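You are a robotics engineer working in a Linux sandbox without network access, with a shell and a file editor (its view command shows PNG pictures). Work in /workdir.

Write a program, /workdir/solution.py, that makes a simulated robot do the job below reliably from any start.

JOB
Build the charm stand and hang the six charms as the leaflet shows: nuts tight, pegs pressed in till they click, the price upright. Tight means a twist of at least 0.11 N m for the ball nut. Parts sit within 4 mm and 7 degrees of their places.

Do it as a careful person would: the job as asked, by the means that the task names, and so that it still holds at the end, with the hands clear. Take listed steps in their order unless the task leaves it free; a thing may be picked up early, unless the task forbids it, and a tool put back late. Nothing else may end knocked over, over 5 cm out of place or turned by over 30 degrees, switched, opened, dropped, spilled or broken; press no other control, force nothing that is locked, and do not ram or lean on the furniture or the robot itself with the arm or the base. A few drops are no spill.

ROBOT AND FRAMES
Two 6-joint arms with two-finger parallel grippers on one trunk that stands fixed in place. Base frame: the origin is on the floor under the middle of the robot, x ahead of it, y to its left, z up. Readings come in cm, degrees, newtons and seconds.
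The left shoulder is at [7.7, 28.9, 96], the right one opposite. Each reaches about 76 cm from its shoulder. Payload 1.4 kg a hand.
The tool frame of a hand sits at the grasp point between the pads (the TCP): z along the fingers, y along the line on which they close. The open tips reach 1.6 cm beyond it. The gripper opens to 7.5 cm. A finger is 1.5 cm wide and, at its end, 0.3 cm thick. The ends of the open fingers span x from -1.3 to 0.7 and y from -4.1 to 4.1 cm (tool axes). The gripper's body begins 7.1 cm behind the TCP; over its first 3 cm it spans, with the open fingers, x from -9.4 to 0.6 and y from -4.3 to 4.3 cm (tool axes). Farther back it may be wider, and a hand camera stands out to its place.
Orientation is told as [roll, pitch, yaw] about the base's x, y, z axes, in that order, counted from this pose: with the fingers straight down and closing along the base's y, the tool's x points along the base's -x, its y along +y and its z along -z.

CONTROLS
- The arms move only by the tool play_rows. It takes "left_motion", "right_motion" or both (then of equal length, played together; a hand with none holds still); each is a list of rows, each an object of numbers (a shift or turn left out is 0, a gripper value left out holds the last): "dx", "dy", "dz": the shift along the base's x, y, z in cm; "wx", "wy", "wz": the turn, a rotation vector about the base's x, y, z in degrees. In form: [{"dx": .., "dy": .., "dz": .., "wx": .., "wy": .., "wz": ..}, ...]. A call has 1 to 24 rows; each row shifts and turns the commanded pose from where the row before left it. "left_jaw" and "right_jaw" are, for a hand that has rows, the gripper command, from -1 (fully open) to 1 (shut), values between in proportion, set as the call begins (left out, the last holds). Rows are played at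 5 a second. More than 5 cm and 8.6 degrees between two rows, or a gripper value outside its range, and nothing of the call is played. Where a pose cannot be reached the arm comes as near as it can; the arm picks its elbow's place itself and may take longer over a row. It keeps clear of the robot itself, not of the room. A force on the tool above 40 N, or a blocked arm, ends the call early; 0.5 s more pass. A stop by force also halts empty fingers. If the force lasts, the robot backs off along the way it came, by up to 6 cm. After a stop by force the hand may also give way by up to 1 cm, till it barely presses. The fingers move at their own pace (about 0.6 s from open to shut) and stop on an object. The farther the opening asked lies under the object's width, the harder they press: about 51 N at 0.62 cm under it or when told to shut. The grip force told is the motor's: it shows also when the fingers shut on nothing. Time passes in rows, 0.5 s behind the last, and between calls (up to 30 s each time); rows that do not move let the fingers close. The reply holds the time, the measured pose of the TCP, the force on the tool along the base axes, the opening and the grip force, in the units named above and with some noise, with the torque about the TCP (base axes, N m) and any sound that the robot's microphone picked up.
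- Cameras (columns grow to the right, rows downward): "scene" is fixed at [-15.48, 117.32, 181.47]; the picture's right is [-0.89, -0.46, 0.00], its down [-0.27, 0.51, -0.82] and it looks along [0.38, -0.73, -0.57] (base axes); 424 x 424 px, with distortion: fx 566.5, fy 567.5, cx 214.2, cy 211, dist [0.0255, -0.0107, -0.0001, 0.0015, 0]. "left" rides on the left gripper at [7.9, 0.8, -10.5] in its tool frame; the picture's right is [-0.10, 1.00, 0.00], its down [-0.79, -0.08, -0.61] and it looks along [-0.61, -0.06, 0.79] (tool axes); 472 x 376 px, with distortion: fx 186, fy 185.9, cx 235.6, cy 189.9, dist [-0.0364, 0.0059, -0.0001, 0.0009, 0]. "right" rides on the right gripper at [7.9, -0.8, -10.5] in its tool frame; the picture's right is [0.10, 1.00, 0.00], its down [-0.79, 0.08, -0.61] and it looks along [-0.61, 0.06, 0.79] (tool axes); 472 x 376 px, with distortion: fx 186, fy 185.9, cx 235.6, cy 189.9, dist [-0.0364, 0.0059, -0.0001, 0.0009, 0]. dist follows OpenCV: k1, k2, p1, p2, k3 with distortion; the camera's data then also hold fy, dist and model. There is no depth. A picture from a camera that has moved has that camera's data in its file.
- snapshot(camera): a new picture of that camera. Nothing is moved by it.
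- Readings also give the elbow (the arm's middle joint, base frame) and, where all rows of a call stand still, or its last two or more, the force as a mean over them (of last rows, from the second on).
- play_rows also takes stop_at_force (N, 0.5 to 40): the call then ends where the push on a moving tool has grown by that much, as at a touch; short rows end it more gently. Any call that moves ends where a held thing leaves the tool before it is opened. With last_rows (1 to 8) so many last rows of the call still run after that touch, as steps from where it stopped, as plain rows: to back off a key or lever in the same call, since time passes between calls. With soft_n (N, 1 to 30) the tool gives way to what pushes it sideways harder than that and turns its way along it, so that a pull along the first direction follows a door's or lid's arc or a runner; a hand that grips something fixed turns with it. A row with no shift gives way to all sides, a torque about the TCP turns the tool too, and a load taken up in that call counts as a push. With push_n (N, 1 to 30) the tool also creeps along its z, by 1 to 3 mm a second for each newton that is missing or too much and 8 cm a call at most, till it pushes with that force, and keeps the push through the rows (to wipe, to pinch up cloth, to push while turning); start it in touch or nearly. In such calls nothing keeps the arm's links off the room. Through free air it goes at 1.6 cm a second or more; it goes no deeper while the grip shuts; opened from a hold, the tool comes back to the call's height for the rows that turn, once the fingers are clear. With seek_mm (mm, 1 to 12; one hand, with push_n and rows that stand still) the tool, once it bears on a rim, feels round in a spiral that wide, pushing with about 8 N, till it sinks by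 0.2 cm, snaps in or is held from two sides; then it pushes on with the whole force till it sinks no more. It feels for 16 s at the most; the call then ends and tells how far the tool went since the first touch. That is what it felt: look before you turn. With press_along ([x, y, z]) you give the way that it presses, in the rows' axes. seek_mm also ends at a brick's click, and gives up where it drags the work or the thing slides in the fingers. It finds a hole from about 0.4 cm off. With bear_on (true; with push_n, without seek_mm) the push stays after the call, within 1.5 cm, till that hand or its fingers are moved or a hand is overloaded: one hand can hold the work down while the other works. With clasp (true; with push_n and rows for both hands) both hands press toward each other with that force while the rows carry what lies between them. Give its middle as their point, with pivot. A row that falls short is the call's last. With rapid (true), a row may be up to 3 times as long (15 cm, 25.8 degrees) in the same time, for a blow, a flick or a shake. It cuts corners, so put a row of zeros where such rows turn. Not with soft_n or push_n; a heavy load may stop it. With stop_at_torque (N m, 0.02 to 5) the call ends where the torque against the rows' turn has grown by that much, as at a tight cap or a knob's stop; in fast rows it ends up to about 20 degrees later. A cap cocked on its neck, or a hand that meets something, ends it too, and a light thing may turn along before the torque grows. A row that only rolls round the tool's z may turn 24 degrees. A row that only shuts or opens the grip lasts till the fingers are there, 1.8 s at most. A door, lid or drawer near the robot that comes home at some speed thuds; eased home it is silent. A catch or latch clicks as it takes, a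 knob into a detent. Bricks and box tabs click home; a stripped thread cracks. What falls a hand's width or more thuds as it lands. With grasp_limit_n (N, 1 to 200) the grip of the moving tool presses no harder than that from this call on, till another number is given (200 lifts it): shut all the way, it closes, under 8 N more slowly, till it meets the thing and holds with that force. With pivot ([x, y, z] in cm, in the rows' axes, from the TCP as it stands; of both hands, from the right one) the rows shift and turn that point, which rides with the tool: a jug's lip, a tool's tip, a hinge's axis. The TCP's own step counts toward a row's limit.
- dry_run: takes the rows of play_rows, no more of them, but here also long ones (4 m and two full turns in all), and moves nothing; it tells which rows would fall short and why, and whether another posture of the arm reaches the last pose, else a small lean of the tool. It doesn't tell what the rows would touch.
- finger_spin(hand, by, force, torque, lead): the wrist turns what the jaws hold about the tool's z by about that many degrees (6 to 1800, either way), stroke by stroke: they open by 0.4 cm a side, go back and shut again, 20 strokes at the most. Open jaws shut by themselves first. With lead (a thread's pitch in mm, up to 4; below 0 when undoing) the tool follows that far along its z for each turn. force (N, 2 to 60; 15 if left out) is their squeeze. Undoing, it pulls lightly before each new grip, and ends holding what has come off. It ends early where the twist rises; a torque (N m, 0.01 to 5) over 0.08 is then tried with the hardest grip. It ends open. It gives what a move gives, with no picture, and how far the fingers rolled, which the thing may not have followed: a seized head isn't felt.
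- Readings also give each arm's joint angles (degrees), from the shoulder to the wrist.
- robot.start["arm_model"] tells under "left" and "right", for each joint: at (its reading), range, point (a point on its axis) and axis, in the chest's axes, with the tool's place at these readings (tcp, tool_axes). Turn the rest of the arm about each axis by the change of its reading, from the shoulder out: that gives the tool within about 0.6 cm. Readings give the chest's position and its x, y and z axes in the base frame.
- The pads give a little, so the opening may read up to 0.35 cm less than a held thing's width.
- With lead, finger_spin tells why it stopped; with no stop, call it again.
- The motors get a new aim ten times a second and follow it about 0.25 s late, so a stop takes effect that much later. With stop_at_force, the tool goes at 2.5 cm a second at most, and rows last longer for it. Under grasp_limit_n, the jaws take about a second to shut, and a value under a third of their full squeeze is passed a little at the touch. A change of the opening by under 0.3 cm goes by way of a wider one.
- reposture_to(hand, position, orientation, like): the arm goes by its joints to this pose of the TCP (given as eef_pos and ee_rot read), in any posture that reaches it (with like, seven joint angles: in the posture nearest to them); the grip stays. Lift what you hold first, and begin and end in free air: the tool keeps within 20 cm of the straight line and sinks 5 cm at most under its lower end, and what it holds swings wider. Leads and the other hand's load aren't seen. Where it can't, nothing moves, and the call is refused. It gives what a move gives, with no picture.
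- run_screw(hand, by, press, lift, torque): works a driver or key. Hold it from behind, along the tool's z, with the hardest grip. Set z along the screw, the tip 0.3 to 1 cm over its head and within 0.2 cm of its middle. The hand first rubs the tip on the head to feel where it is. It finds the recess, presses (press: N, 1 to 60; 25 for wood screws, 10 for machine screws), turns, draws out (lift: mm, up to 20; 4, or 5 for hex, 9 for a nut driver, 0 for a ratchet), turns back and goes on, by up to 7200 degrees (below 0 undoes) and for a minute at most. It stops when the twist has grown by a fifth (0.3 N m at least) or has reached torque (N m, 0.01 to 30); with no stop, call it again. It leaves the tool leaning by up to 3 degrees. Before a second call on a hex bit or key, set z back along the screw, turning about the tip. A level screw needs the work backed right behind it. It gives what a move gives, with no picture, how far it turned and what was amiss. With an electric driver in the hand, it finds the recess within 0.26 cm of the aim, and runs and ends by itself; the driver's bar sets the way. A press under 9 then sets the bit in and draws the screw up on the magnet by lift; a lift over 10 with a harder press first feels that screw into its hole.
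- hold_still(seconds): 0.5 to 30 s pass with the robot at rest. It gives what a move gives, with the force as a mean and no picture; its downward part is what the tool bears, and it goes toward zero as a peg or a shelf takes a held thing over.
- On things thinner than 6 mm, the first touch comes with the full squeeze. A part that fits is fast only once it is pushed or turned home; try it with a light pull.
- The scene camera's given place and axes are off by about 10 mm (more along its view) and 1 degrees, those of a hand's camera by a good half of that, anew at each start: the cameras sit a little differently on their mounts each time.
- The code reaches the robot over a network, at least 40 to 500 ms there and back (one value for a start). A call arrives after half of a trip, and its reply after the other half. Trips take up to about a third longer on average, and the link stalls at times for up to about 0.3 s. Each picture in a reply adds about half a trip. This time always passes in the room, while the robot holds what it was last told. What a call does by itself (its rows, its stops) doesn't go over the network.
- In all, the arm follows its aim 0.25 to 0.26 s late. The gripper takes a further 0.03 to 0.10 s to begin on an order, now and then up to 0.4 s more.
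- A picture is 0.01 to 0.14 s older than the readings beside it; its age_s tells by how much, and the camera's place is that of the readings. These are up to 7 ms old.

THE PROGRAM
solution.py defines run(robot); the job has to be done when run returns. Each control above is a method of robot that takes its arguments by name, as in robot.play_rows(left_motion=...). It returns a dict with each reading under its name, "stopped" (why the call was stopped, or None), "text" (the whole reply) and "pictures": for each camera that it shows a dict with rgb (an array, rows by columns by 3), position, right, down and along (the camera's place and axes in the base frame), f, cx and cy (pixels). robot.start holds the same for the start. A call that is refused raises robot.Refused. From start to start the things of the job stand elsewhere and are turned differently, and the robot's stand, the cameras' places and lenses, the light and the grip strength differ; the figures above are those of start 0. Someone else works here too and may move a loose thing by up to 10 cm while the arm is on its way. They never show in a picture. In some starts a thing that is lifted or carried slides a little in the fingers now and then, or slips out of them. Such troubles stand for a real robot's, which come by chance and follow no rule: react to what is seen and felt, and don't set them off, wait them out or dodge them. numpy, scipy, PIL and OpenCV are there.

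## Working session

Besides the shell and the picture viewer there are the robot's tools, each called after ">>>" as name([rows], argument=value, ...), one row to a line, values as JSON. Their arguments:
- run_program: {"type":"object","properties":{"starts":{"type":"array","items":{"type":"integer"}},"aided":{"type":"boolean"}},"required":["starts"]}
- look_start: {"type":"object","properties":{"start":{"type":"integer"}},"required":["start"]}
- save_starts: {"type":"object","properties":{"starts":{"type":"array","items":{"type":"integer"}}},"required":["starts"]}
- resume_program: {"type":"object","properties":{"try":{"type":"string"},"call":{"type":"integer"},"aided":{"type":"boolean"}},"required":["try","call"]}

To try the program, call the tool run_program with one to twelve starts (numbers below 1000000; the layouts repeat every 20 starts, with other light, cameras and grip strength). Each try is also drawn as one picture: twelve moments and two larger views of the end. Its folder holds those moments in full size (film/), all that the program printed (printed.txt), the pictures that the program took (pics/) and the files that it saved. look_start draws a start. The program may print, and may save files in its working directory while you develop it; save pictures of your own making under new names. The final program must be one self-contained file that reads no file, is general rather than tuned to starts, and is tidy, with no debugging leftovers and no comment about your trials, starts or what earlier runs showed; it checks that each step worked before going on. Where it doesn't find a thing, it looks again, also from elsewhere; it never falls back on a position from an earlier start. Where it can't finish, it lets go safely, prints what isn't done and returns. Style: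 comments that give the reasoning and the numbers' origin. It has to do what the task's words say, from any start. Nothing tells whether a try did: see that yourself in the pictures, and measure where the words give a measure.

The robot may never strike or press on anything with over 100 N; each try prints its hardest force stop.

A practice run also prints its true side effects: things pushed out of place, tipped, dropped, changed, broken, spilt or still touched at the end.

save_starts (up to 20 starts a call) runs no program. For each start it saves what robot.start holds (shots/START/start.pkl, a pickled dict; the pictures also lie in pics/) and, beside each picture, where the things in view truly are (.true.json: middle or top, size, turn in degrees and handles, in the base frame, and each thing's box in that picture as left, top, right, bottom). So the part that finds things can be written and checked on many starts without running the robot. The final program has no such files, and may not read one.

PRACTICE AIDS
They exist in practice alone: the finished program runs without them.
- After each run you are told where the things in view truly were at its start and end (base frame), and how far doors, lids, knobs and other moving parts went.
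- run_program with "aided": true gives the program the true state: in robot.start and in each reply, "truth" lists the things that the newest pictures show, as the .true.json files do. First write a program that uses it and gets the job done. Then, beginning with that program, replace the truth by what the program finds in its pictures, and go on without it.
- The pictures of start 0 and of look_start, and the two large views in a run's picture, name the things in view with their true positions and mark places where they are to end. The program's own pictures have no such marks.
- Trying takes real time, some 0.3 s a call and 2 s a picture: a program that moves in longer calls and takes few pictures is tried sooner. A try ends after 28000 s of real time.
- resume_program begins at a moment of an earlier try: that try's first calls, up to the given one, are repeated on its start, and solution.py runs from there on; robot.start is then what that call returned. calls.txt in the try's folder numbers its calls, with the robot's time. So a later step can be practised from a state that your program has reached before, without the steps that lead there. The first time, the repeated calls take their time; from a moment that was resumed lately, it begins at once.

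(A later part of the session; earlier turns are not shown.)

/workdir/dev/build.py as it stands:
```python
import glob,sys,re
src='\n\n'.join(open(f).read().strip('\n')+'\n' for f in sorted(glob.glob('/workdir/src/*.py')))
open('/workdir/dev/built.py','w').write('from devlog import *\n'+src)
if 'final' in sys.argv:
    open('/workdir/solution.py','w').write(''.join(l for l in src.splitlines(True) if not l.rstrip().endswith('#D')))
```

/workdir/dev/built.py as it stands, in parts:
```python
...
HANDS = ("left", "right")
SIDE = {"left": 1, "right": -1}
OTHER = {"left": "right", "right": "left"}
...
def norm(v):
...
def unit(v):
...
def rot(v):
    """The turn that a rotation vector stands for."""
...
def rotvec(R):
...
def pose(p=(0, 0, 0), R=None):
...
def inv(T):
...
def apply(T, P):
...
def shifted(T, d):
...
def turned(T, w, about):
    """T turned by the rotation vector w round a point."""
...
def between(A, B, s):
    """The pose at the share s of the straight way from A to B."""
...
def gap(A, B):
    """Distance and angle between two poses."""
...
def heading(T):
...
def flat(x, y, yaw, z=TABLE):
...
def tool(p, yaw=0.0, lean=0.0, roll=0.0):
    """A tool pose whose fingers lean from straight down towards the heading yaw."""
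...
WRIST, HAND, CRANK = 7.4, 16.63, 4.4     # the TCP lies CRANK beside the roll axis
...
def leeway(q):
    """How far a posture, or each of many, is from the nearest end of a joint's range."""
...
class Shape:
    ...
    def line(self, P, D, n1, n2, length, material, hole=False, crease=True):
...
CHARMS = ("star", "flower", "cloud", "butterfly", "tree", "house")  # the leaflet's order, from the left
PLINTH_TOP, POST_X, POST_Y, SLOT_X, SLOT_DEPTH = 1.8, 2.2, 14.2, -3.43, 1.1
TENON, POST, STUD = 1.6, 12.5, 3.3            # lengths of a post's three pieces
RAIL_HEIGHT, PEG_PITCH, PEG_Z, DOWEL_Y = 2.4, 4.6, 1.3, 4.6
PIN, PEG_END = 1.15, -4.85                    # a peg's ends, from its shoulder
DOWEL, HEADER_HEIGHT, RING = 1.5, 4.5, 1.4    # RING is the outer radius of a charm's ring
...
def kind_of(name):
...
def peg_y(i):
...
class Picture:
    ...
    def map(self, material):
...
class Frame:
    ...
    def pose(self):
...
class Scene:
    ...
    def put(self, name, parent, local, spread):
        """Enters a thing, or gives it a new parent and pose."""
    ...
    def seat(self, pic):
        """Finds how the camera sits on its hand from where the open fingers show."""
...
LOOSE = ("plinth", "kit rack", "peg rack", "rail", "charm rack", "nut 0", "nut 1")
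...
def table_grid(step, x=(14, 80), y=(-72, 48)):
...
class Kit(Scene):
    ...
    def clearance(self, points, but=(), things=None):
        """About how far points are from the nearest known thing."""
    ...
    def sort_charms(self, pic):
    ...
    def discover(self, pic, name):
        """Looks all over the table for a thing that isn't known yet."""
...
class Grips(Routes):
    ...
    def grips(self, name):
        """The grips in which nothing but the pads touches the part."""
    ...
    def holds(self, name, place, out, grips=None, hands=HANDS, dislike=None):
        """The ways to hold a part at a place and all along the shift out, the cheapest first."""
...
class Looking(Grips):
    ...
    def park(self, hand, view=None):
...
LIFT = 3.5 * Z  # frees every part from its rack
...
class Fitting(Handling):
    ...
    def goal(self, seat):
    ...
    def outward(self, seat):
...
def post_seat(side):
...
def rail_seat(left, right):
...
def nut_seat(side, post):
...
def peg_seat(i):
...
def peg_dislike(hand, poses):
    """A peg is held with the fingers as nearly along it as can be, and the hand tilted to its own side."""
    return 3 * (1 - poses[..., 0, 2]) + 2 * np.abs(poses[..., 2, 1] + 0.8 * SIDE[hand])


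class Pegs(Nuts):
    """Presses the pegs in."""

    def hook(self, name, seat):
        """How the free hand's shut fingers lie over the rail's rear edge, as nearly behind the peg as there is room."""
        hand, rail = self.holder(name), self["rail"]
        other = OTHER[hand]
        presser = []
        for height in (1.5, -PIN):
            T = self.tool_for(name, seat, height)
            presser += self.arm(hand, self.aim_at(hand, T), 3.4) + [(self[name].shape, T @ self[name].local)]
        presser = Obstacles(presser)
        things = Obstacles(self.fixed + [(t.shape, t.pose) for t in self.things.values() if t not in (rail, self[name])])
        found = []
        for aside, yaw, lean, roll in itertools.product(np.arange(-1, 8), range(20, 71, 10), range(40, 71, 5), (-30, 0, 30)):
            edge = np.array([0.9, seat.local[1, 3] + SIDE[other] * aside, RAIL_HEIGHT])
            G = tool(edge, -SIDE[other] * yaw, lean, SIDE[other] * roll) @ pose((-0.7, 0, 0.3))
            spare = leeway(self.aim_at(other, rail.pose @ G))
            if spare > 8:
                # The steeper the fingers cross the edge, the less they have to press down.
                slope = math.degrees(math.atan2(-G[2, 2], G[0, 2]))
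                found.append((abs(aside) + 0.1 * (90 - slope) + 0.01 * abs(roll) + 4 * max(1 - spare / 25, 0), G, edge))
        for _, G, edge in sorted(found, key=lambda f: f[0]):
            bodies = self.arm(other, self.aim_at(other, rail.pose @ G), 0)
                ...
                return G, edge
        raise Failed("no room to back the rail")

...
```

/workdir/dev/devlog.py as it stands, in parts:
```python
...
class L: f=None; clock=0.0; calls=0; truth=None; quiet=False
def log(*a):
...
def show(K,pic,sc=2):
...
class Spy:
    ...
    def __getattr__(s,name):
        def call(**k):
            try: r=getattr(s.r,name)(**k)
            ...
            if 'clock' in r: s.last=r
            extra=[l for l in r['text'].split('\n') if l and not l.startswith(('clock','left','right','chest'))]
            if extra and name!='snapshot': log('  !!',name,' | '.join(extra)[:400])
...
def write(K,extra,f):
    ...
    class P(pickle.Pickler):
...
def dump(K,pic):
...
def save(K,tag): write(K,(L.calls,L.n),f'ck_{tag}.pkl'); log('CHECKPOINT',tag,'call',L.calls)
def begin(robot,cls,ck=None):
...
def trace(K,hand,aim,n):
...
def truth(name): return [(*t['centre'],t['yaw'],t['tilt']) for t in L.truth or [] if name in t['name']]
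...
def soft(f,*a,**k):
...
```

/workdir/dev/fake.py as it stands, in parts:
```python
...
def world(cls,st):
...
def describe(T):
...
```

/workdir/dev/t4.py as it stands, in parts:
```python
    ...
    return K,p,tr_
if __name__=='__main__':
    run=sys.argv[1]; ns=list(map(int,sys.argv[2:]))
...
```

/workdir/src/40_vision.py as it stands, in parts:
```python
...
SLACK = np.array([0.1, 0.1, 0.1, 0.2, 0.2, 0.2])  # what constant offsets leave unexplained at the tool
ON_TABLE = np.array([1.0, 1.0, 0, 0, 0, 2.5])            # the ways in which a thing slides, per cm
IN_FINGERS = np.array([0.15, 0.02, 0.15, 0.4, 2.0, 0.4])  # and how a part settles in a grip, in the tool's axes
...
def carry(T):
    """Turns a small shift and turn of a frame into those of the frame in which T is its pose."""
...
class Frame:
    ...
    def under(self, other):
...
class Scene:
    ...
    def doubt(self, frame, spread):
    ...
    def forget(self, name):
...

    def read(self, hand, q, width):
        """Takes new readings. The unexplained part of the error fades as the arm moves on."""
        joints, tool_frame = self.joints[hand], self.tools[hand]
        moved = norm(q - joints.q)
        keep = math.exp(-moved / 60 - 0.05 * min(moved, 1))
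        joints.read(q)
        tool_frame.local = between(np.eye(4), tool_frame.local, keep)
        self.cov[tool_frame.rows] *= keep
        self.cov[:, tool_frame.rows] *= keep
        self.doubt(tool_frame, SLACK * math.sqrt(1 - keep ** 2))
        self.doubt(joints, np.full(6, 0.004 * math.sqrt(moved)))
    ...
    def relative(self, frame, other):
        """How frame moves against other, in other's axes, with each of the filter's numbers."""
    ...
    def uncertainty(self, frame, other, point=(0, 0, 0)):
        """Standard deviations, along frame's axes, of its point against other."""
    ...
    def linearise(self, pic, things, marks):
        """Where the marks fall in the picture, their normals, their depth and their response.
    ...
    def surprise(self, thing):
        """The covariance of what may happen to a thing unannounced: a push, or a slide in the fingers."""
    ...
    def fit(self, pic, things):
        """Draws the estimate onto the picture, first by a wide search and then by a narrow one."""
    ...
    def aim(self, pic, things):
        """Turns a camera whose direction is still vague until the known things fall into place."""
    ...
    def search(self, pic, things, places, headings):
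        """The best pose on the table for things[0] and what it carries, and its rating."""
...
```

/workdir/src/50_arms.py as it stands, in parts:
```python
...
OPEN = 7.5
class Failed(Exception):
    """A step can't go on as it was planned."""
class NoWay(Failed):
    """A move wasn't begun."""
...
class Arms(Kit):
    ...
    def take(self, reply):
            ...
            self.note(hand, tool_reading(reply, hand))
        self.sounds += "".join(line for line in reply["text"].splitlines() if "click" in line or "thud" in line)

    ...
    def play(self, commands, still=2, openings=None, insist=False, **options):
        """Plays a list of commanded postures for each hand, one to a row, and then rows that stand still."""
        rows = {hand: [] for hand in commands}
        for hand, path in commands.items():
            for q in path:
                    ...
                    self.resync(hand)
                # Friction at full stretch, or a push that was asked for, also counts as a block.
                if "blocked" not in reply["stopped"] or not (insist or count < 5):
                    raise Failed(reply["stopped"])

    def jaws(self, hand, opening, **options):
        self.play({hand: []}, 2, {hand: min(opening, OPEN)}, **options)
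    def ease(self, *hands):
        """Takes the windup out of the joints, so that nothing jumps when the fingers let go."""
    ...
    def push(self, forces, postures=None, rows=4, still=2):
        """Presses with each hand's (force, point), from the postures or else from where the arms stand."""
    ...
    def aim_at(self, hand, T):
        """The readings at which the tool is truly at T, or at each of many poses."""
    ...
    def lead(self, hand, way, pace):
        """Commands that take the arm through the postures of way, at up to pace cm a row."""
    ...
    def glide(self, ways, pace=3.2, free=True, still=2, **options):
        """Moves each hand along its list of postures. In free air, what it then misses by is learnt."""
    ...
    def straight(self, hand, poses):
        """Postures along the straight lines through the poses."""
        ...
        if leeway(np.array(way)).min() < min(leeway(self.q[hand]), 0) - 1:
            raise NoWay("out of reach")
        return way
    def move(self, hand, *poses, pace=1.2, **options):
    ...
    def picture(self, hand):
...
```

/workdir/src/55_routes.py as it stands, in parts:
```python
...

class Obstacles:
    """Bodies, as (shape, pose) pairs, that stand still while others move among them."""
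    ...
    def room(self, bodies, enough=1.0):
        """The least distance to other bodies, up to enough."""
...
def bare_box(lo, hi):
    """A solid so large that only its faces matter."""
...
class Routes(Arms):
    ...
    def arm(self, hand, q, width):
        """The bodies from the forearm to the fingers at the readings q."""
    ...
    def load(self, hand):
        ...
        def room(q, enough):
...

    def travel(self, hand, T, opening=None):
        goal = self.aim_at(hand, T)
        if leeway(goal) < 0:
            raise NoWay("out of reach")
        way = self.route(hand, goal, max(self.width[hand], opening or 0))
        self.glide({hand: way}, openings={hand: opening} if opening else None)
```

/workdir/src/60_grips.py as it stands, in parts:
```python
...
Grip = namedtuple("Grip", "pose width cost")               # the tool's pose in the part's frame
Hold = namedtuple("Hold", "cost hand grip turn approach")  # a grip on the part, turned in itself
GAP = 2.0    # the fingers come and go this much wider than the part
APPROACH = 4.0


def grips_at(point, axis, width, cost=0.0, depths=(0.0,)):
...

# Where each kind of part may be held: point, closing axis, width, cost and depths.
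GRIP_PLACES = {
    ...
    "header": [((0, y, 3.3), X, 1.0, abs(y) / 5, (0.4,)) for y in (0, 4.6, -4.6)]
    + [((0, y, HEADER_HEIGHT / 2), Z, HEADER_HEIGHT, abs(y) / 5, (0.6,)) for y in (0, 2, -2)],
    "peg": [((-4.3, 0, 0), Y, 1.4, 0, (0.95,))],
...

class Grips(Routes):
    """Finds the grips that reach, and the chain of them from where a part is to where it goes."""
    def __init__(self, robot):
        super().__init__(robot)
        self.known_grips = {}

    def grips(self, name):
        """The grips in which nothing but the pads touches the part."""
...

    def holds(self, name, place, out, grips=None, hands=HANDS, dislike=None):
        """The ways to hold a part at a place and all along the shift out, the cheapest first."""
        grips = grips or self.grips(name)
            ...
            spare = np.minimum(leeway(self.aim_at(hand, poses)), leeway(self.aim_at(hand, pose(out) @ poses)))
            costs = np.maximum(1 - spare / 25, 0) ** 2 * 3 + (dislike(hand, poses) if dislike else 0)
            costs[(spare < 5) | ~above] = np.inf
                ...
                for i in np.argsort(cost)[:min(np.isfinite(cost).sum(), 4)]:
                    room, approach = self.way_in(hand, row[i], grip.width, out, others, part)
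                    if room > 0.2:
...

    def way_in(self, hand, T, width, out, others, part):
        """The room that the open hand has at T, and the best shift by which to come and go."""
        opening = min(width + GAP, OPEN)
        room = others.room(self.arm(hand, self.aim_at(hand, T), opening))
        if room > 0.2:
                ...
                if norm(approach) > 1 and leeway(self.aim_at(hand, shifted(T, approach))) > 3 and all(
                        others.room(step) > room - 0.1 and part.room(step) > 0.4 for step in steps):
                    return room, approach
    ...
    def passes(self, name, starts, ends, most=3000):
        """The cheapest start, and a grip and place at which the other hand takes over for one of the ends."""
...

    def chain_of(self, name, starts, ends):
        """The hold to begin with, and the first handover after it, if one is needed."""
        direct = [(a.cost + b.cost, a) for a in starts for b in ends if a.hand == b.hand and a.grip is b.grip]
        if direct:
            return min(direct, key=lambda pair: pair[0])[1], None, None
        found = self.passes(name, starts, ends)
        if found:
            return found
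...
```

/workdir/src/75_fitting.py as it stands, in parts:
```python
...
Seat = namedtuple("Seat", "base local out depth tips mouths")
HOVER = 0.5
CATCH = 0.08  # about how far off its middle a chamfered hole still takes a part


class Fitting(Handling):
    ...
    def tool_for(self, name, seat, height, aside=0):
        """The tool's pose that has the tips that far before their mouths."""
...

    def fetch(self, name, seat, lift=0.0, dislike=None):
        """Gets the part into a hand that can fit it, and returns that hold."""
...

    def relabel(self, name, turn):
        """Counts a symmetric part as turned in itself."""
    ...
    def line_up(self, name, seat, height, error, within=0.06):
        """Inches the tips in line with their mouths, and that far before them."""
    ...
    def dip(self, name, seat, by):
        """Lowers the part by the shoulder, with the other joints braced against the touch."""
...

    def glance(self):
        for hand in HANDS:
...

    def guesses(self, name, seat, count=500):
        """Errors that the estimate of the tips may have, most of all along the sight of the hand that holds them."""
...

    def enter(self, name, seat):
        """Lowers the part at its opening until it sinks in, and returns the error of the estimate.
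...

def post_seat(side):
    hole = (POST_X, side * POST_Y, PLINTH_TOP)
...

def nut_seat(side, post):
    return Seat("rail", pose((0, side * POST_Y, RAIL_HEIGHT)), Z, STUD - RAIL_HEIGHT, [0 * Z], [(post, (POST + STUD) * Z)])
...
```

```bash
cd /workdir; grep -v "    line\|LOOK" runs/029_start2/log.txt | cut -c1-260
```

```text
[141|0] PLAN peg 1 left [-4.98  0.    0.67] [ 0.77  0.   -0.64] None
[146|250]   at grip [-0.04 -0.08 -0.08] [0.22 0.08 0.09]
[147|251]   clasp peg 1 left 1.22 of 1.4
[149|253] hook [0.9 4.9 2.4] [ 0.53  0.63 -0.57]
[162|269] lined [-0.63  0.05 -0.  ] [(57.0, 2.2, 89.5, -90.0, 90)] [(61.4, -4.7, 89.5, -90.0, 90)] [(59.1, -4.7, 74.9, -90.0, 0)] [array([ 0.2,  0.5, -0.1]), array([-2.8, -1.8, -0.5])]
[165|271] advanced [ 0.09  0.01 -0.06] [(58.3, 2.2, 89.5, -91.0, 90)] [(62.0, -4.7, 89.5, -91.0, 88)] [(59.1, -4.7, 74.9, -90.0, 0)] [array([-3.8,  0.8,  0.6]), array([-3.3, -0.7, -0.8])]
[168|277] rubbed [ 0.08  0.01 -0.06] [(58.3, 2.2, 89.5, -91.0, 90)] [(62.0, -4.7, 89.5, -90.0, 88)] [(59.1, -4.7, 74.9, -90.0, 0)] [array([-1.8,  0.8, -0.5]), array([-2.8, -2.1, -0.3])]
[172|280] hooked [ 0.09  0.02 -0.06] [(58.3, 2.2, 89.5, -91.0, 90)] [(62.0, -4.7, 89.5, -90.0, 88)] [(59.1, -4.7, 74.9, -90.0, 0)] [array([-1.8,  1.3, -0.1]), array([-4.8, -2. , -0.6])]
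[172|280] CHECKPOINT hooked1 call 172
[175|283] F 2 [ 0.14  0.04 -0.09] [(58.4, 2.2, 89.5, -91.0, 90)] [(62.0, -4.7, 89.5, -90.0, 88)] [(59.1, -4.7, 74.9, -90.0, 0)] [array([-1.5, -0.2, -0.3]), array([ 0.8, -1.1,  4.3])]
[178|285]    surprise plinth 17.04 24.77 5.61
[178|285] F 4 [ 0.27  0.09 -0.07] [(58.4, 2.3, 89.5, -91.0, 90)] [(61.9, -4.6, 89.5, -90.0, 88)] [(59.1, -4.7, 74.9, -90.0, 0)] [array([-4.7,  0.6, -1.6]), array([ 1.6, -0.9,  6.8])]
[179|288]   !! play_rows stops so far: 1 | stopped in row 6 (right hand): the arm was blocked (hand on something outside); the commanded pose is now the measured one
[180|289]   !! reposture_to stops so far: 1
[181|290]   !! reposture_to stops so far: 1
[183|290] F 6 [ 0.47  0.08 -0.07] [(58.6, 2.4, 89.5, -91.0, 91)] [(61.8, -4.4, 89.5, -91.0, 88)] [(59.1, -4.7, 74.9, -90.0, 0)] [array([ 0.1, -0.4,  0. ]), array([ 0.4, -0.5, -0.1])]
[184|292]   !! play_rows stops so far: 2 | stopped in row 6 (right hand): the arm was blocked (hand on something outside); the commanded pose is now the measured one
[185|293]   !! reposture_to stops so far: 2
[186|294]   !! reposture_to stops so far: 2
[188|294] F 9 [ 0.63  0.09 -0.08] [(58.6, 2.5, 89.5, -91.0, 91)] [(61.7, -4.4, 89.6, -91.0, 88)] [(59.1, -4.7, 74.9, -90.0, 0)] [array([ 0.5,  1. , -0.3]), array([ 0.6, -0.2,  0.7])]
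[189|298]   !! play_rows stops so far: 3 | stopped in row 10 (right hand): the arm was blocked (hand on something outside); the commanded pose is now the measured one
[190|299]   !! reposture_to stops so far: 3
[191|299]   !! reposture_to stops so far: 3
[193|299] F 12 [ 0.73  0.05 -0.12] [(58.7, 2.5, 89.5, -91.0, 91)] [(61.6, -4.3, 89.6, -91.0, 89)] [(59.1, -4.7, 74.9, -90.0, 0)] [array([-0.1, -0.3,  0.3]), array([ 0.6, -0.7,  0. ])]
[194|303]   !! play_rows heard: snap | stops so far: 4 | stopped in row 10 (right hand): the arm was blocked (hand on something outside); the commanded pose is now the measured one
[195|304]   !! reposture_to stops so far: 4
[196|305]   !! reposture_to stops so far: 4
[198|305] F 16 [ 1.14  0.07 -0.09] [(58.7, 2.5, 89.5, -91.0, 90)] [(61.3, -4.4, 89.5, -91.0, 90)] [(59.1, -4.7, 74.9, -90.0, 0)] [array([-0.3,  0.6,  0.1]), array([ 1.5, -0.1,  0. ])]
[199|308]   !! play_rows stops so far: 5 | stopped in row 10 (right hand): the arm was blocked (hand on something outside); the commanded pose is now the measured one
[200|309]   !! reposture_to stops so far: 5
[201|310]   !! reposture_to stops so far: 5
[203|310] F 20 [ 1.17  0.07 -0.08] [(58.6, 2.3, 89.5, -91.0, 90)] [(61.2, -4.6, 89.5, -91.0, 91)] [(59.1, -4.7, 74.9, -90.0, 0)] [array([ 0.3,  0. , -0.7]), array([ 0.6, -0.5, -0.6])]
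[204|311]   !! play_rows stops so far: 5
[205|312]   !! play_rows stops so far: 5
[206|314]   !! play_rows stops so far: 5
[207|316]   !! play_rows stops so far: 5
[209|316] end [1.17 0.02 0.  ] [(58.7, 2.3, 89.5, -89.0, 90)] [(61.3, -4.6, 89.5, -91.0, 90)] [(59.1, -4.7, 74.9, -90.0, 0)] [array([ 0.8, -1. , -0.7]), array([-4.9, -2.2, -0.7])]
[210|321]   !! play_rows stops so far: 5
[211|325]   !! play_rows stops so far: 5
[211|325] CHECKPOINT one call 211
[211|325] PLAN peg 4 right [-4.98  0.   -0.67] [ 0.77 -0.    0.64] None
[212|329]   !! play_rows stops so far: 5
[214|331]   !! play_rows stops so far: 5
[216|333]   !! play_rows stops so far: 5
[217|335]   !! play_rows stops so far: 5
[217|335]   at grip [ 0.18 -0.14  0.02] [ 0.06  0.16 -0.13]
[218|336]   !! play_rows stops so far: 5
[218|336]   clasp peg 4 right 1.22 of 1.4
[219|338]   !! play_rows stops so far: 5
[220|338] hook [ 0.9 -4.9  2.4] [ 0.66 -0.56 -0.5 ]
[221|342]   !! play_rows stops so far: 5
[222|342]    surprise peg rack 6.0 10.07 3.83
[223|347]   !! play_rows stops so far: 5
[225|349]   !! play_rows stops so far: 5
[228|351]   !! play_rows stops so far: 5
[229|352]   !! play_rows stops so far: 5
[232|353]   !! play_rows stops so far: 5
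[232|353] lined [-0.79 -0.01  0.03] [(58.7, 2.3, 89.5, -90.0, 90)] [(61.3, -4.6, 89.5, -91.0, 90)] [(59.1, -4.7, 74.9, -90.0, 0)] [array([-2.5,  2.4,  0.2]), array([-0.2,  0.1, -1. ])]
[233|355]   !! play_rows stops so far: 5
[235|355] advanced [ 0.16 -0.04 -0.07] [(59.4, 2.3, 89.6, -82.0, 87)] [(62.0, -4.6, 89.5, -90.0, 88)] [(59.1, -4.7, 74.9, -90.0, 0)] [array([-3.4,  2.1,  0.2]), array([-2.4,  0.4,  0.5])]
[236|361]   !! play_rows stops so far: 5
[238|361] rubbed [ 0.12 -0.05 -0.06] [(59.3, 2.5, 89.6, -83.0, 88)] [(61.9, -4.4, 89.5, -90.0, 88)] [(59.1, -4.7, 74.9, -90.0, 0)] [array([-2.8,  1.7, -0.7]), array([-0.2, -1.1,  0. ])]
[239|363]   !! play_rows stops so far: 5
[241|363] hooked [ 0.06  0.05 -0.04] [(59.4, 2.4, 89.7, -82.0, 87)] [(62.0, -4.5, 89.5, -90.0, 88)] [(59.1, -4.7, 74.9, -90.0, 0)] [array([ 0.5, -0.8,  1.3]), array([-1.4, -0.4, -0.8])]
[241|363] CHECKPOINT hooked4 call 241
[242|365]   !! play_rows stops so far: 5
[244|365] F 2 [ 0.28 -0.02 -0.07] [(59.3, 2.3, 89.6, -82.0, 88)] [(62.0, -4.6, 89.5, -90.0, 88)] [(59.1, -4.7, 74.9, -90.0, 0)] [array([ 2.7, -1.5,  4.3]), array([-1.9,  0. , -1.7])]
[245|368]   !! play_rows stops so far: 5
[247|368] F 4 [ 0.33 -0.02 -0.07] [(59.4, 2.2, 89.7, -81.0, 87)] [(62.0, -4.7, 89.5, -90.0, 87)] [(59.1, -4.7, 74.9, -90.0, 0)] [array([2.9, 0.3, 7.8]), array([-4.1,  0. , -1.8])]
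[248|370]   !! play_rows stops so far: 6 | stopped in row 6 (left hand): the arm was blocked (hand on something outside); the commanded pose is now the measured one
[249|371]   !! reposture_to stops so far: 6
[250|372]   !! reposture_to stops so far: 6
[252|372] F 6 [ 0.56  0.01 -0.09] [(59.4, 2.0, 89.7, -82.0, 87)] [(62.0, -4.9, 89.6, -90.0, 87)] [(59.1, -4.7, 74.9, -90.0, 0)] [array([-0.6, -0.3,  0.9]), array([-0.7,  0.2,  0. ])]
[253|375]   !! play_rows stops so far: 7 | stopped in row 6 (left hand): the arm was blocked (hand on something outside); the commanded pose is now the measured one
[254|376]   !! reposture_to stops so far: 7
[255|377]   !! reposture_to stops so far: 7
[257|377] F 9 [ 0.71 -0.02 -0.09] [(59.1, 2.0, 89.6, -84.0, 88)] [(61.8, -4.9, 89.5, -90.0, 88)] [(59.1, -4.7, 74.9, -90.0, 0)] [array([0.4, 0.4, 0.5]), array([-0.7, -0.1,  0.2])]
[258|380]   !! play_rows heard: snap | stops so far: 8 | stopped in row 10 (left hand): the arm was blocked (hand on something outside); the commanded pose is now the measured one
[259|381]   !! reposture_to stops so far: 8
[260|382]   !! reposture_to stops so far: 8
[262|382] F 12 [ 1.16 -0.02 -0.09] [(58.7, 1.9, 89.5, -90.0, 90)] [(61.4, -5.0, 89.5, -90.0, 90)] [(59.1, -4.7, 74.9, -90.0, 0)] [array([ 1.1, -0.6,  0.6]), array([-0.7, -0.2, -0.5])]
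[263|386]   !! play_rows stops so far: 9 | stopped in row 10 (left hand): the arm was blocked (hand on something outside); the commanded pose is now the measured one
[264|386]   !! reposture_to stops so far: 9
[265|387]   !! reposture_to stops so far: 9
[267|387] F 16 [ 1.2  -0.03 -0.06] [(58.7, 2.0, 89.5, -90.0, 90)] [(61.3, -4.9, 89.5, -90.0, 90)] [(59.1, -4.7, 74.9, -90.0, 0)] [array([ 0.6, -0.2,  0.7]), array([ 0.1, -0.5,  0.7])]
[268|390]   !! play_rows stops so far: 10 | stopped in row 10 (left hand): the arm was blocked (hand on something outside); the commanded pose is now the measured one
[269|391]   !! reposture_to stops so far: 10
[270|392]   !! reposture_to stops so far: 10
[272|392] F 20 [ 1.18 -0.   -0.07] [(58.6, 2.0, 89.5, -89.0, 90)] [(61.3, -4.9, 89.5, -90.0, 90)] [(59.1, -4.7, 74.9, -90.0, 0)] [array([0.2, 0. , 0.2]), array([-1. ,  0.3, -0.4])]
[273|393]   !! play_rows stops so far: 10
[274|394]   !! play_rows stops so far: 10
[275|396]   !! play_rows stops so far: 10
[276|398]   !! play_rows stops so far: 10
[278|398] end [1.15 0.04 0.  ] [(58.6, 2.2, 89.5, -90.0, 90)] [(61.3, -4.7, 89.5, -90.0, 90)] [(59.1, -4.7, 74.9, -90.0, 0)] [array([ 0. , -0.1, -0.3]), array([ 2.1,  0.4, -0.4])]
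[279|403]   !! play_rows stops so far: 10
[280|408]   !! play_rows stops so far: 10
```

```bash
cd /workdir
cat > dev/t8.py <<'E'
from fake import *
def built(st,cls=None,dx=0):
    K=world(cls or Pegs,st); P=K['plinth']
    if st==5: P.local=P.local@pose(R=rot([0,0,180]))
    P.local=shifted(P.local,-dx*X)
    z=np.zeros(6)
    K.put('post 0',P,post_seat(1).local,z); K.put('post 1',P,post_seat(-1).local,z); K.put('rail',P,rail_seat('post 0','post 1').local,z)
    for i,s in enumerate((1,-1)): K.put(f'nut {i}',K['rail'],nut_seat(s,'').local,z)
    K.put('price',P,pose((SLOT_X,0,.7)),z); return K
if __name__=='__main__':
  for st in map(int,sys.argv[1:]):
    K=built(st); z=np.zeros(6); s=f'{st:2d} '
    for i in (0,1,2,3,4,5):
        n=f'peg {i}'; seat=peg_seat(i); keep=K[n].local
        ends=K.holds(n,K.goal(seat),2.6*K.outward(seat),dislike=peg_dislike)
        ends=[b for b in ends if .6<b.grip.pose[0,2]<.8]
        s+='| '
        for h in HANDS:
            r='--'
            for b in [b for b in ends if b.hand==h][:1]:
                K.put(n,K.tools[h],inv(b.turn@b.grip.pose),z)
                try: G,e=K.hook(n,seat); r=f'{e[1]-peg_y(i):+.0f}'
                except Failed: r='xx'
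            s+=r+' '
        K.put(n,K['rail'],seat.local,z)
    print(s,flush=True)
E
cd dev; python3 t8.py 0 1 2 3 5 6 7 8 9 10 > /tmp/a & sleep 2; python3 t8.py 11 12 13 14 15 16 17 18 19 4; wait; cat /tmp/a
```

```text
11 | -1 +5 | -2 -1 | -2 +2 | -2 +1 | +1 +1 | +1 +4 
12 | -1 +5 | -2 +2 | -3 +2 | -3 +1 | -3 +1 | +1 +1 
13 | -2 +5 | +1 -1 | +1 +2 | +1 +2 | -3 +1 | +1 +1 
14 | -2 -1 | +1 -1 | +1 +3 | +1 +2 | -3 +2 | -5 +1 
15 | -2 +5 | +1 +2 | +1 +6 | +1 xx | +1 xx | -- xx 
16 | -2 +5 | -3 -1 | -3 +2 | -3 +2 | -3 +2 | -5 +1 
17 | -2 -1 | +1 -1 | +1 -1 | +1 +2 | -3 +1 | +1 +1 
18 | -1 +5 | -2 +2 | +1 +1 | +1 +6 | +1 xx | -5 xx 
19 | -1 +5 | -2 -1 | -3 +2 | -3 +2 | -3 +1 | -5 +1 
 4 | -4 xx | +1 xx | +1 xx | +1 xx | +1 xx | -- xx 
 0 | -1 +5 | -2 +2 | +1 +1 | +1 +1 | +1 +5 | +1 xx 
 1 | -2 -1 | +1 -1 | +1 -1 | +1 +2 | -3 +2 | -5 +1 
 2 | -2 +5 | -3 -1 | -3 +2 | +1 +2 | -3 +1 | +1 +1 
 3 | -2 +5 | -3 -1 | -2 +2 | -2 +2 | +1 +1 | -5 +1 
 5 | -2 -1 | +1 -1 | +1 +2 | -3 +1 | +1 +1 | +1 +5 
 6 | -2 -1 | +1 -1 | +1 +2 | +1 +2 | -3 +2 | +1 +1 
 7 | -2 +5 | -3 +2 | +1 +2 | +1 +2 | -3 +1 | -5 +1 
 8 | -2 +5 | +1 -1 | +1 +2 | +1 +2 | -3 +2 | -5 +2 
 9 | -1 +5 | -2 -1 | -2 +2 | -4 +2 | xx +2 | -5 +1 
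10 | -2 +5 | +1 +2 | +1 +1 | +1 +3 | +1 xx | +1 xx 
```

```bash
cd /workdir/dev; cat > t9.py <<'E'
from t8 import *
for st in map(int,sys.argv[1:]):
    s=f'{st:2d} '
    for dx in (0,3,6,9):
        K=built(st,dx=dx); z=np.zeros(6)
        for i,n in enumerate(CHARMS):
            K.put(f'peg {i}',K['rail'],peg_seat(i).local,z); K.put(n,K['rail'],pose((-2.7,peg_y(i),.55)),z)
        G=[g for g in K.grips('header') if g.width<2]
        goal=K['rail'].pose@pose((0,0,2.4))
        A=K.holds('header',K['header'].pose,LIFT,G); B=K.holds('header',goal,3*Z,G)
        d=[(a.cost+b.cost,a.hand,describe(goal@b.grip.pose),leeway(K.aim_at(b.hand,goal@b.grip.pose)).round()) for a in A for b in B if a.hand==b.hand and a.grip is b.grip]
        if dx==0: s+=f'picks {len(A):2d} '
        s+=f'| L{sum(b.hand=="left" for b in B):2d} R{sum(b.hand=="right" for b in B):2d} '+(f'c{min(d)[0]:.1f} {min(d)[2]:16s} lee{min(d)[3]:2.0f}' if d else ' '*27)
    print(s,flush=True)
E
python3 t9.py 0 1 2 3 5 6 7 8 9 10 > /tmp/a & sleep 2; python3 t9.py 11 12 13 14 15 16 17 18 19 4 > /tmp/b; wait; cat /tmp/a /tmp/b
```

```text
 0 picks 24 | L 0 R 0                            | L 0 R 0                            | L 0 R 0                            | L 1 R 0                            
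 1 picks 52 | L 1 R 1                            | L 2 R 5 c3.5 y90 l50 r-0      lee19| L 4 R10 c3.2 y-90 l50 r0      lee34| L 7 R14 c0.7 y-90 l40 r0      lee28
 2 picks 17 | L 0 R 0                            | L 1 R 0                            | L 2 R 4                            | L 3 R 9                            
 3 picks 11 | L 0 R 0                            | L 1 R 0                            | L 2 R 0                            | L 3 R 0                            
 5 picks 31 | L 1 R 0                            | L 2 R 0 c2.2 y-82 l60 r0      lee31| L 3 R 0 c2.2 y-82 l60 r0      lee40| L 4 R 2 c2.2 y-82 l50 r0      lee43
 6 picks 46 | L 1 R 0                            | L 2 R 1                            | L 3 R 7                            | L 5 R13                            
 7 picks 42 | L 0 R 1                            | L 0 R 2                            | L 0 R 4                            | L 1 R 7                            
 8 picks 43 | L 0 R 2                            | L 0 R 3                            | L 0 R 6                            | L 3 R 9 c1.7 y-101 l40 r180   lee14
 9 picks 50 | L 0 R 0                            | L 0 R 0                            | L 1 R 1                            | L 4 R 2 c2.4 y-91 l40 r-180   lee 8
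10 picks 28 | L 0 R 0                            | L 0 R 0                            | L 0 R 5                            | L 0 R12                            
11 picks  0 | L 0 R 0                            | L 0 R 0                            | L 1 R 0                            | L 2 R 0                            
12 picks  0 | L 0 R 0                            | L 0 R 0                            | L 0 R 1                            | L 1 R 4                            
13 picks 51 | L 0 R 3 c4.7 y84 l60 r0       lee21| L 0 R 8 c4.0 y84 l50 r0       lee21| L 2 R14                            | L 3 R18 c4.7 y-96 l50 r-0     lee22
14 picks 51 | L 1 R 0                            | L 2 R 4                            | L 3 R10 c3.6 y-89 l50 r0      lee35| L 6 R15 c1.5 y-89 l40 r0      lee23
15 picks 13 | L 0 R 0                            | L 0 R 0                            | L 0 R 0                            | L 0 R 0                            
16 picks 33 | L 0 R 0                            | L 1 R 1                            | L 3 R 3                            | L 5 R 5 c4.8 y-90 l30 r-180   lee 7
17 picks 36 | L 2 R 0 c3.8 y-81 l60 r0      lee38| L 3 R 0 c2.8 y-81 l50 r0      lee35| L 4 R 2 c2.6 y-81 l40 r0      lee31| L 7 R10 c0.6 y-81 l40 r0      lee29
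18 picks 29 | L 0 R 0                            | L 0 R 0                            | L 0 R 0                            | L 0 R 0                            
19 picks 38 | L 0 R 0                            | L 0 R 0                            | L 0 R 1                            | L 4 R 3 c2.0 y-92 l40 r-180   lee 7
 4 picks 15 | L 0 R 6 c2.2 y38 l30 r-0      lee33| L 0 R 6 c2.2 y38 l30 r-0      lee35| L 0 R 7 c2.2 y38 l30 r-0      lee36| L 0 R 9 c2.2 y38 l30 r-0      lee37
```

```bash
cd /workdir; cat runs/016_start2/solution.py; cat runs/024_start2/solution.py | head -40; grep -h "!!" runs/02[4-6]*/log.txt | grep -v "stops so far: [0-9]*$" | cut -c1-250 | sort -k3 | uniq -f2 | head
```

```text
import sys; sys.path.insert(0,'/workdir/dev')
from built import *
@guarded
def run(robot):
    K=begin(robot,Fitting); K.survey(); save(K,'survey')
    for n,seat in(('post 0',post_seat(1)),('post 1',post_seat(-1)),('rail',rail_seat('post 0','post 1'))):
        for h in HANDS: K.park(h)
        hold=K.fetch(n,seat); save(K,'has'+n[-1]); K.press_home(n,seat,K.enter(n,seat),3); K.let_go(n,seat,hold); log(truth('post'),truth('plinth'),truth('rail'))
    for h in HANDS: K.park(h)
    save(K,'frame')
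import sys; sys.path.insert(0,'/workdir/dev')
from built import *
@guarded
def run(robot):
    K=begin(robot,Fitting,'023_start2/ck_s15'); n='nut 0'; h='left'
    K.jaws(h,4.4); K.put(n,K['rail'],pose((0,POST_Y,RAIL_HEIGHT+.35)),[.03,.03,.1,0,0,0]); K.jostle(K['rail'],1); K.glance()
    def grip(yaw): return tool(apply(K[n].pose,(0,0,1.2)),yaw,48)@pose((-.15,0,-1.0))
    ok=[a for a in range(-150,121,5) if leeway(K.aim_at(h,grip(a)))>4]; log(ok)
    a0,a1=max(ok),min(ok); now=math.degrees(math.atan2(*K.tools[h].pose[1::-1,2]))
    def arc(a,b,opening,wait,**k):
        way=K.straight(h,[grip(x) for x in np.linspace(a,b,12)[1:]]); cmd,_=K.lead(h,way,5)
        K.play({h:[K.command[h]]*wait+cmd},1,{h:opening},**k)
    for i in range(16):
        arc(now,a0,4.4,2); K.look(h); K.move(h,grip(a0)); K.jaws(h,0,grasp_limit_n=8); w=K.width[h]
        soft(arc,a0,a1,0,0,stop_at_torque=0.15); now=math.degrees(math.atan2(*K.tools[h].pose[1::-1,2]))
        r=K.robot.last
        tell(K,f'stroke {i}','nut','post','plinth'); log('    ',now,w,r['left_finger_force'],K.q[h]-K.aim_at(h,grip(a1)),r['left_moment'],r['left_contact_force'],K[n].local[:3,3])
        K.ease(h); K.doubt(K[n],[0,0,.03,0,0,0]); K.jostle(K['rail'],.2); save(K,f's{i}')
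[406|732]   !! play_rows stopped in row 4 (left hand): the torque grew by the amount asked; the commanded pose is now the measured one
[390|712]   !! play_rows stopped in row 5 (left hand): the torque grew by the amount asked; the commanded pose is now the measured one
[398|722]   !! play_rows stopped in row 6 (left hand): the torque grew by the amount asked; the commanded pose is now the measured one
```

```bash
cd /workdir; python3 - <<'E'
def sub(p,a,b,c=1):
    s=open(p).read(); assert a in s,(p,a); open(p,'w').write(s.replace(a,b,c))
p='src/50_arms.py'
sub(p,'''if "click" in line or "thud" in line)''','''if line.startswith("heard"))''')
sub(p,'''        """Plays a list of commanded postures for each hand, one to a row, and then rows that stand still."""''',
'''        """Plays a list of commanded postures for each hand, one to a row, and then rows that stand still.

        Returns whether stop_at_torque ended it."""''')
sub(p,'''                # Friction at full stretch''','''                if "torque grew" in reply["stopped"]:
                    return True
                # Friction at full stretch''')
sub(p,'''                    raise Failed(reply["stopped"])
''','''                    raise Failed(reply["stopped"])
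        return False
''')
p='src/55_routes.py'
sub(p,'''    def travel(self, hand, T, opening=None):
        goal = self.aim_at(hand, T)
        if leeway(goal) < 0:
            raise NoWay("out of reach")
''','''    def park(self, hand):
        self.travel(hand, tool(*PARKED[hand]))

    def travel(self, hand, T, opening=None):
        """Takes a hand to T through free air; an empty hand that is in the way there makes room."""
        goal, other = self.aim_at(hand, T), OTHER[hand]
        if leeway(goal) < 0:
            raise NoWay("out of reach")
        idle = not self.load(other) and gap(self.tools[other].pose, tool(*PARKED[other]))[0] > 5
        if idle and Obstacles(self.arm(other, self.q[other], OPEN)).room(self.arm(hand, goal, OPEN), 3) < 3:
            self.park(other)
''')
sub(p,'''class Obstacles:''','''PARKED = {"left": ((30, 22, 104), -10, 25), "right": ((30, -22, 104), 5, 25)}  # TCP, heading and lean


class Obstacles:''')
p='src/60_grips.py'
sub(p,'''    + [((0, y, HEADER_HEIGHT / 2), Z, HEADER_HEIGHT, abs(y) / 5, (0.6,)) for y in (0, 2, -2)],''',
'''    + [((0, y, HEADER_HEIGHT / 2), rot(20 * Y) @ Z, 4.57, abs(y) / 5, (0.7,)) for y in (0, 1.5, -1.5)],''')
sub(p,'''# Where each kind of part may be held: point, closing axis, width, cost and depths.''',
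'''# Where each kind of part may be held: point, closing axis, width, cost and depths. From the front the
# header is held by its upper rear and lower front edge, so that the lower finger slopes up over the pegs.''')
sub(p,'''hands=HANDS, dislike=None):
        """The ways to hold a part at a place and all along the shift out, the cheapest first."""''',
'''hands=HANDS, dislike=None, slack=GAP):
        """The ways to hold a part at a place and all along the shift out, the cheapest first.

        There has to be room for the fingers to open by slack."""''')
sub(p,"self.way_in(hand, row[i], grip.width, out, others, part)","self.way_in(hand, row[i], grip.width, slack, out, others, part)")
sub(p,"def way_in(self, hand, T, width, out, others, part):","def way_in(self, hand, T, width, slack, out, others, part):")
sub(p,"        opening = min(width + GAP, OPEN)\n        room = others","        opening = min(width + slack, OPEN)\n        room = others")
sub(p,"part.room(step) > 0.4 for step in steps","part.room(step) > 0.2 * slack for step in steps")
sub(p,'''    def chain_of(self, name, starts, ends):
        """The hold to begin with, and the first handover after it, if one is needed."""
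        direct = [(a.cost + b.cost, a) for a in starts for b in ends if a.hand == b.hand and a.grip is b.grip]
        if direct:
            return min(direct, key=lambda pair: pair[0])[1], None, None
        found = self.passes(name, starts, ends)
''','''    def relay(self, name, starts, ends):
        """A start, and a hold and a place at which it can be set down and taken up again for one of the ends."""
        best = np.inf, None
        for spot in self.spots[self.clearance(self.spots + Z, [self[name]]) > 4]:
            place = pose(spot)
            pairs = [cheapest(holds, self.holds(name, place, LIFT, list({id(h.grip): h.grip for h in holds}.values())))
                     for holds in (starts, ends)]
            if all(pairs):
                cost = sum(hold.cost for pair in pairs for hold in pair)
                best = min(best, (cost, (*pairs[0], place)), key=lambda pair: pair[0])
        return best[1]

    def chain_of(self, name, starts, ends):
        """The hold to begin with, and the first change of grip after it with its place, if one is needed."""
        direct = cheapest(starts, ends)
        if direct:
            return direct[0], None, None
        # A nut is too small for four fingers.
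        found = (self.relay if kind_of(name) == "nut" else self.passes)(name, starts, ends)
''')
sub(p,'''class Grips(Routes):''','''def cheapest(starts, ends):
    """The best pair of holds with the same hand and grip, or None."""
    pairs = [(a, b) for a in starts for b in ends if a.hand == b.hand and a.grip is b.grip]
    return min(pairs, key=lambda pair: pair[0].cost + pair[1].cost, default=None)


class Grips(Routes):''')
sub(p,'''        self.known_grips = {}
''','''        self.known_grips = {}
        self.spots = np.zeros((0, 3))  # places on the table that are known to be free
''')
sub(p,"APPROACH = 4.0\n","APPROACH = 4.0\nLIFT = 3.5 * Z  # frees every part from its rack\n")
E
cat > src/65_looking.py <<'E'
# ---------------------------------------------------------------- looking round

# Where the hands look from, as TCP, heading and lean: first from over the table's near
# edge, then to the sides and down behind the racks.
VIEWS = [("left", *PARKED["left"]), ("right", *PARKED["right"]),
         ("right", (32, -33, 104), -25, 18), ("left", (37, 30, 102), 5, 14),
         ("right", (36, -14, 100), 5, 16), ("left", (52, 24, 103), -5, 30), ("left", (36, 8, 102), -35, 16),
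         ("right", (48, -28, 102), 0, 25), ("left", (60, 30, 100), -15, 35)]


class Looking(Grips):
    """Finds the kit and keeps up with it."""

    def __init__(self, robot):
        super().__init__(robot)
        self.seated = set()

    def accord(self, thing):
        """How well the last picture bore out a thing and what it carries; None if it showed too little."""
        family = self.family(thing)
        seen = sum(part.seen for part in family)
        return sum(part.seen * part.agreement for part in family) / seen if seen >= 8 * len(family) ** 0.5 else None

    def strayed(self, pic, thing):
        """The new pose of a loose thing that the picture shows elsewhere, or None."""
        family, (x, y) = self.family(thing), thing.pose[:2, 3]
        nut = kind_of(thing.name) == "nut"
        places = table_grid(0.6 if nut else 1.0, (x - 12, x + 12), (y - 12, y + 12))
        places = places[self.clearance(places + Z, [thing]) > 1.0]
        headings = [0] if nut else heading(thing.pose) + np.arange(-18, 19, 6)
        T, rating = self.search(pic, [thing] + [part for part in family if part is not thing], places, headings)
        log("   strayed?", thing.name, self.accord(thing), rating, T is not None and gap(T, thing.pose))  #D
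        if rating > (0.65 if nut else 0.45) and gap(T, thing.pose)[0] > 0.7:
            return flat(*T[:2, 3], heading(T))
        return None

    def follow(self, pic):
        """Corrects the estimate by a picture; things that have been moved are found again first."""
        things, before = list(self.things.values()), self.state()
        self.fit(pic, things)
        doubted = [t for t in things if t.parent is None and self.accord(t) is not None and self.accord(t) < 0.35]
        for thing in doubted:
            T, was, after = self.strayed(pic, thing), self.accord(thing), self.state()
            if T is not None:
                self.restore(before)
                self.put(thing.name, None, T, ON_TABLE)
                moved = self.state()
                self.fit(pic, things)
                if (self.accord(thing) or 0) > max(0.5, was + 0.25):
                    log("   MOVED", thing.name, T[:2, 3], self.accord(thing))  #D
                    before = moved
                else:
                    self.restore(after)

    def look(self, hand, wanted=()):
        """Takes a picture, searches it for the wanted things and corrects the estimate by it."""
        pic = self.picture(hand)
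        if hand not in self.seated and self.width[hand] > 7 and self.seat(pic):
            self.seated.add(hand)
        loose = [self[name] for name in LOOSE if name in self.things]
        if loose and self.uncertainty(loose[0], self.eyes[hand])[3:].max() > 2:
            self.aim(pic, list(self.things.values()))
        for name in wanted:
            self.discover(pic, name)
        # Pictures from nearly the same place share their errors, so some doubt has to come back.
        for thing in self.things.values():
            self.cov[thing.rows, thing.rows] += self.surprise(thing) * 0.03 ** 2
        dump(self, pic)  #D
        self.follow(pic)
        show(self, pic)  #D
        return pic

    def glance(self):
        for hand in HANDS:
            self.look(hand)

    def doubt_after(self, hand, T, thing, other, points):
        """How unsure the thing's points would be against other after a look with the tool at T."""
        joints, pic = self.joints[hand], self.pictures[hand]
        things = [t for t in self.things.values() if t.under(self.root(thing)) or t.under(self.root(other))]
        joints.read(self.aim_at(hand, T))
        marks = self.marks(pic, things)
        cov = self.cov.copy()
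        cov[self.tools[hand].rows, self.tools[hand].rows] += np.diag(SLACK ** 2)
        if len(marks):
            _, _, depth, _, J = self.linearise(pic, things, marks)
            owner = marks[:, 12].astype(int)
            weight = 1 / ((0.3 ** 2 + (0.02 * pic.f[0] / depth) ** 2) * (1 + np.bincount(owner)[owner] / 30))
            cov = np.linalg.solve(np.eye(len(cov)) + cov @ (J.T * weight) @ J, cov)
        joints.read(self.q[hand])
        J = np.vstack([(carry(pose(-np.asarray(point))) @ self.relative(other, thing))[:3] for point in points])
        return math.sqrt(np.trace(J @ cov @ J.T) / len(points))

    def watch(self, hand, thing, other, points):
        """Takes a hand to where its camera tells most about the thing's points against other."""
        spots = apply(thing.pose, points)
        poses = []
        for yaw, lean, distance, aside, below in self.random.uniform([-80, 0, 14, -0.7, 0.1], [80, 75, 45, 0.7, 0.7], (1500, 5)):
            # The gripper fills the other half of the picture.
            eye = tool((0, 0, 0), yaw, lean) @ self.mounts[hand]
            eye[:3, 3] = spots.mean(0) - distance * eye[:3, :3] @ unit([aside, -below, 1])
            poses.append(eye @ inv(self.mounts[hand]))
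        poses = np.array(poses)
        postures = self.aim_at(hand, poses)
        obstacles = self.obstacles([hand])
        free = (T for T, q in zip(poses, postures) if leeway(q) > 6 and obstacles.room(self.arm(hand, q, OPEN), 4) > 3.5)
        ranked = sorted(itertools.islice(free, 40), key=lambda T: self.doubt_after(hand, T, thing, other, points))
        for T in ranked[:3]:
            try:
                return self.travel(hand, T, OPEN)
            except NoWay:
                pass

    def survey(self):
        """Looks from one place after another until each loose thing has been found and seen again."""
        proof = dict.fromkeys(LOOSE, 0)
        self.glide({hand: [self.aim_at(hand, tool(*PARKED[hand]))] for hand in HANDS})
        for i, (hand, *view) in enumerate(VIEWS * 2):
            if i > 1:
                self.travel(hand, tool(*view))
            pic = self.look(hand, [name for name in LOOSE if name not in self.things])
            for name in [name for name in LOOSE if name in self.things and self[name].seen > 8]:
                proof[name] += 1 if self[name].agreement > 0.5 else -1 if self[name].agreement < 0.25 else 0
                if proof[name] < 1 and self[name].agreement < 0.25:
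                    self.forget(name)
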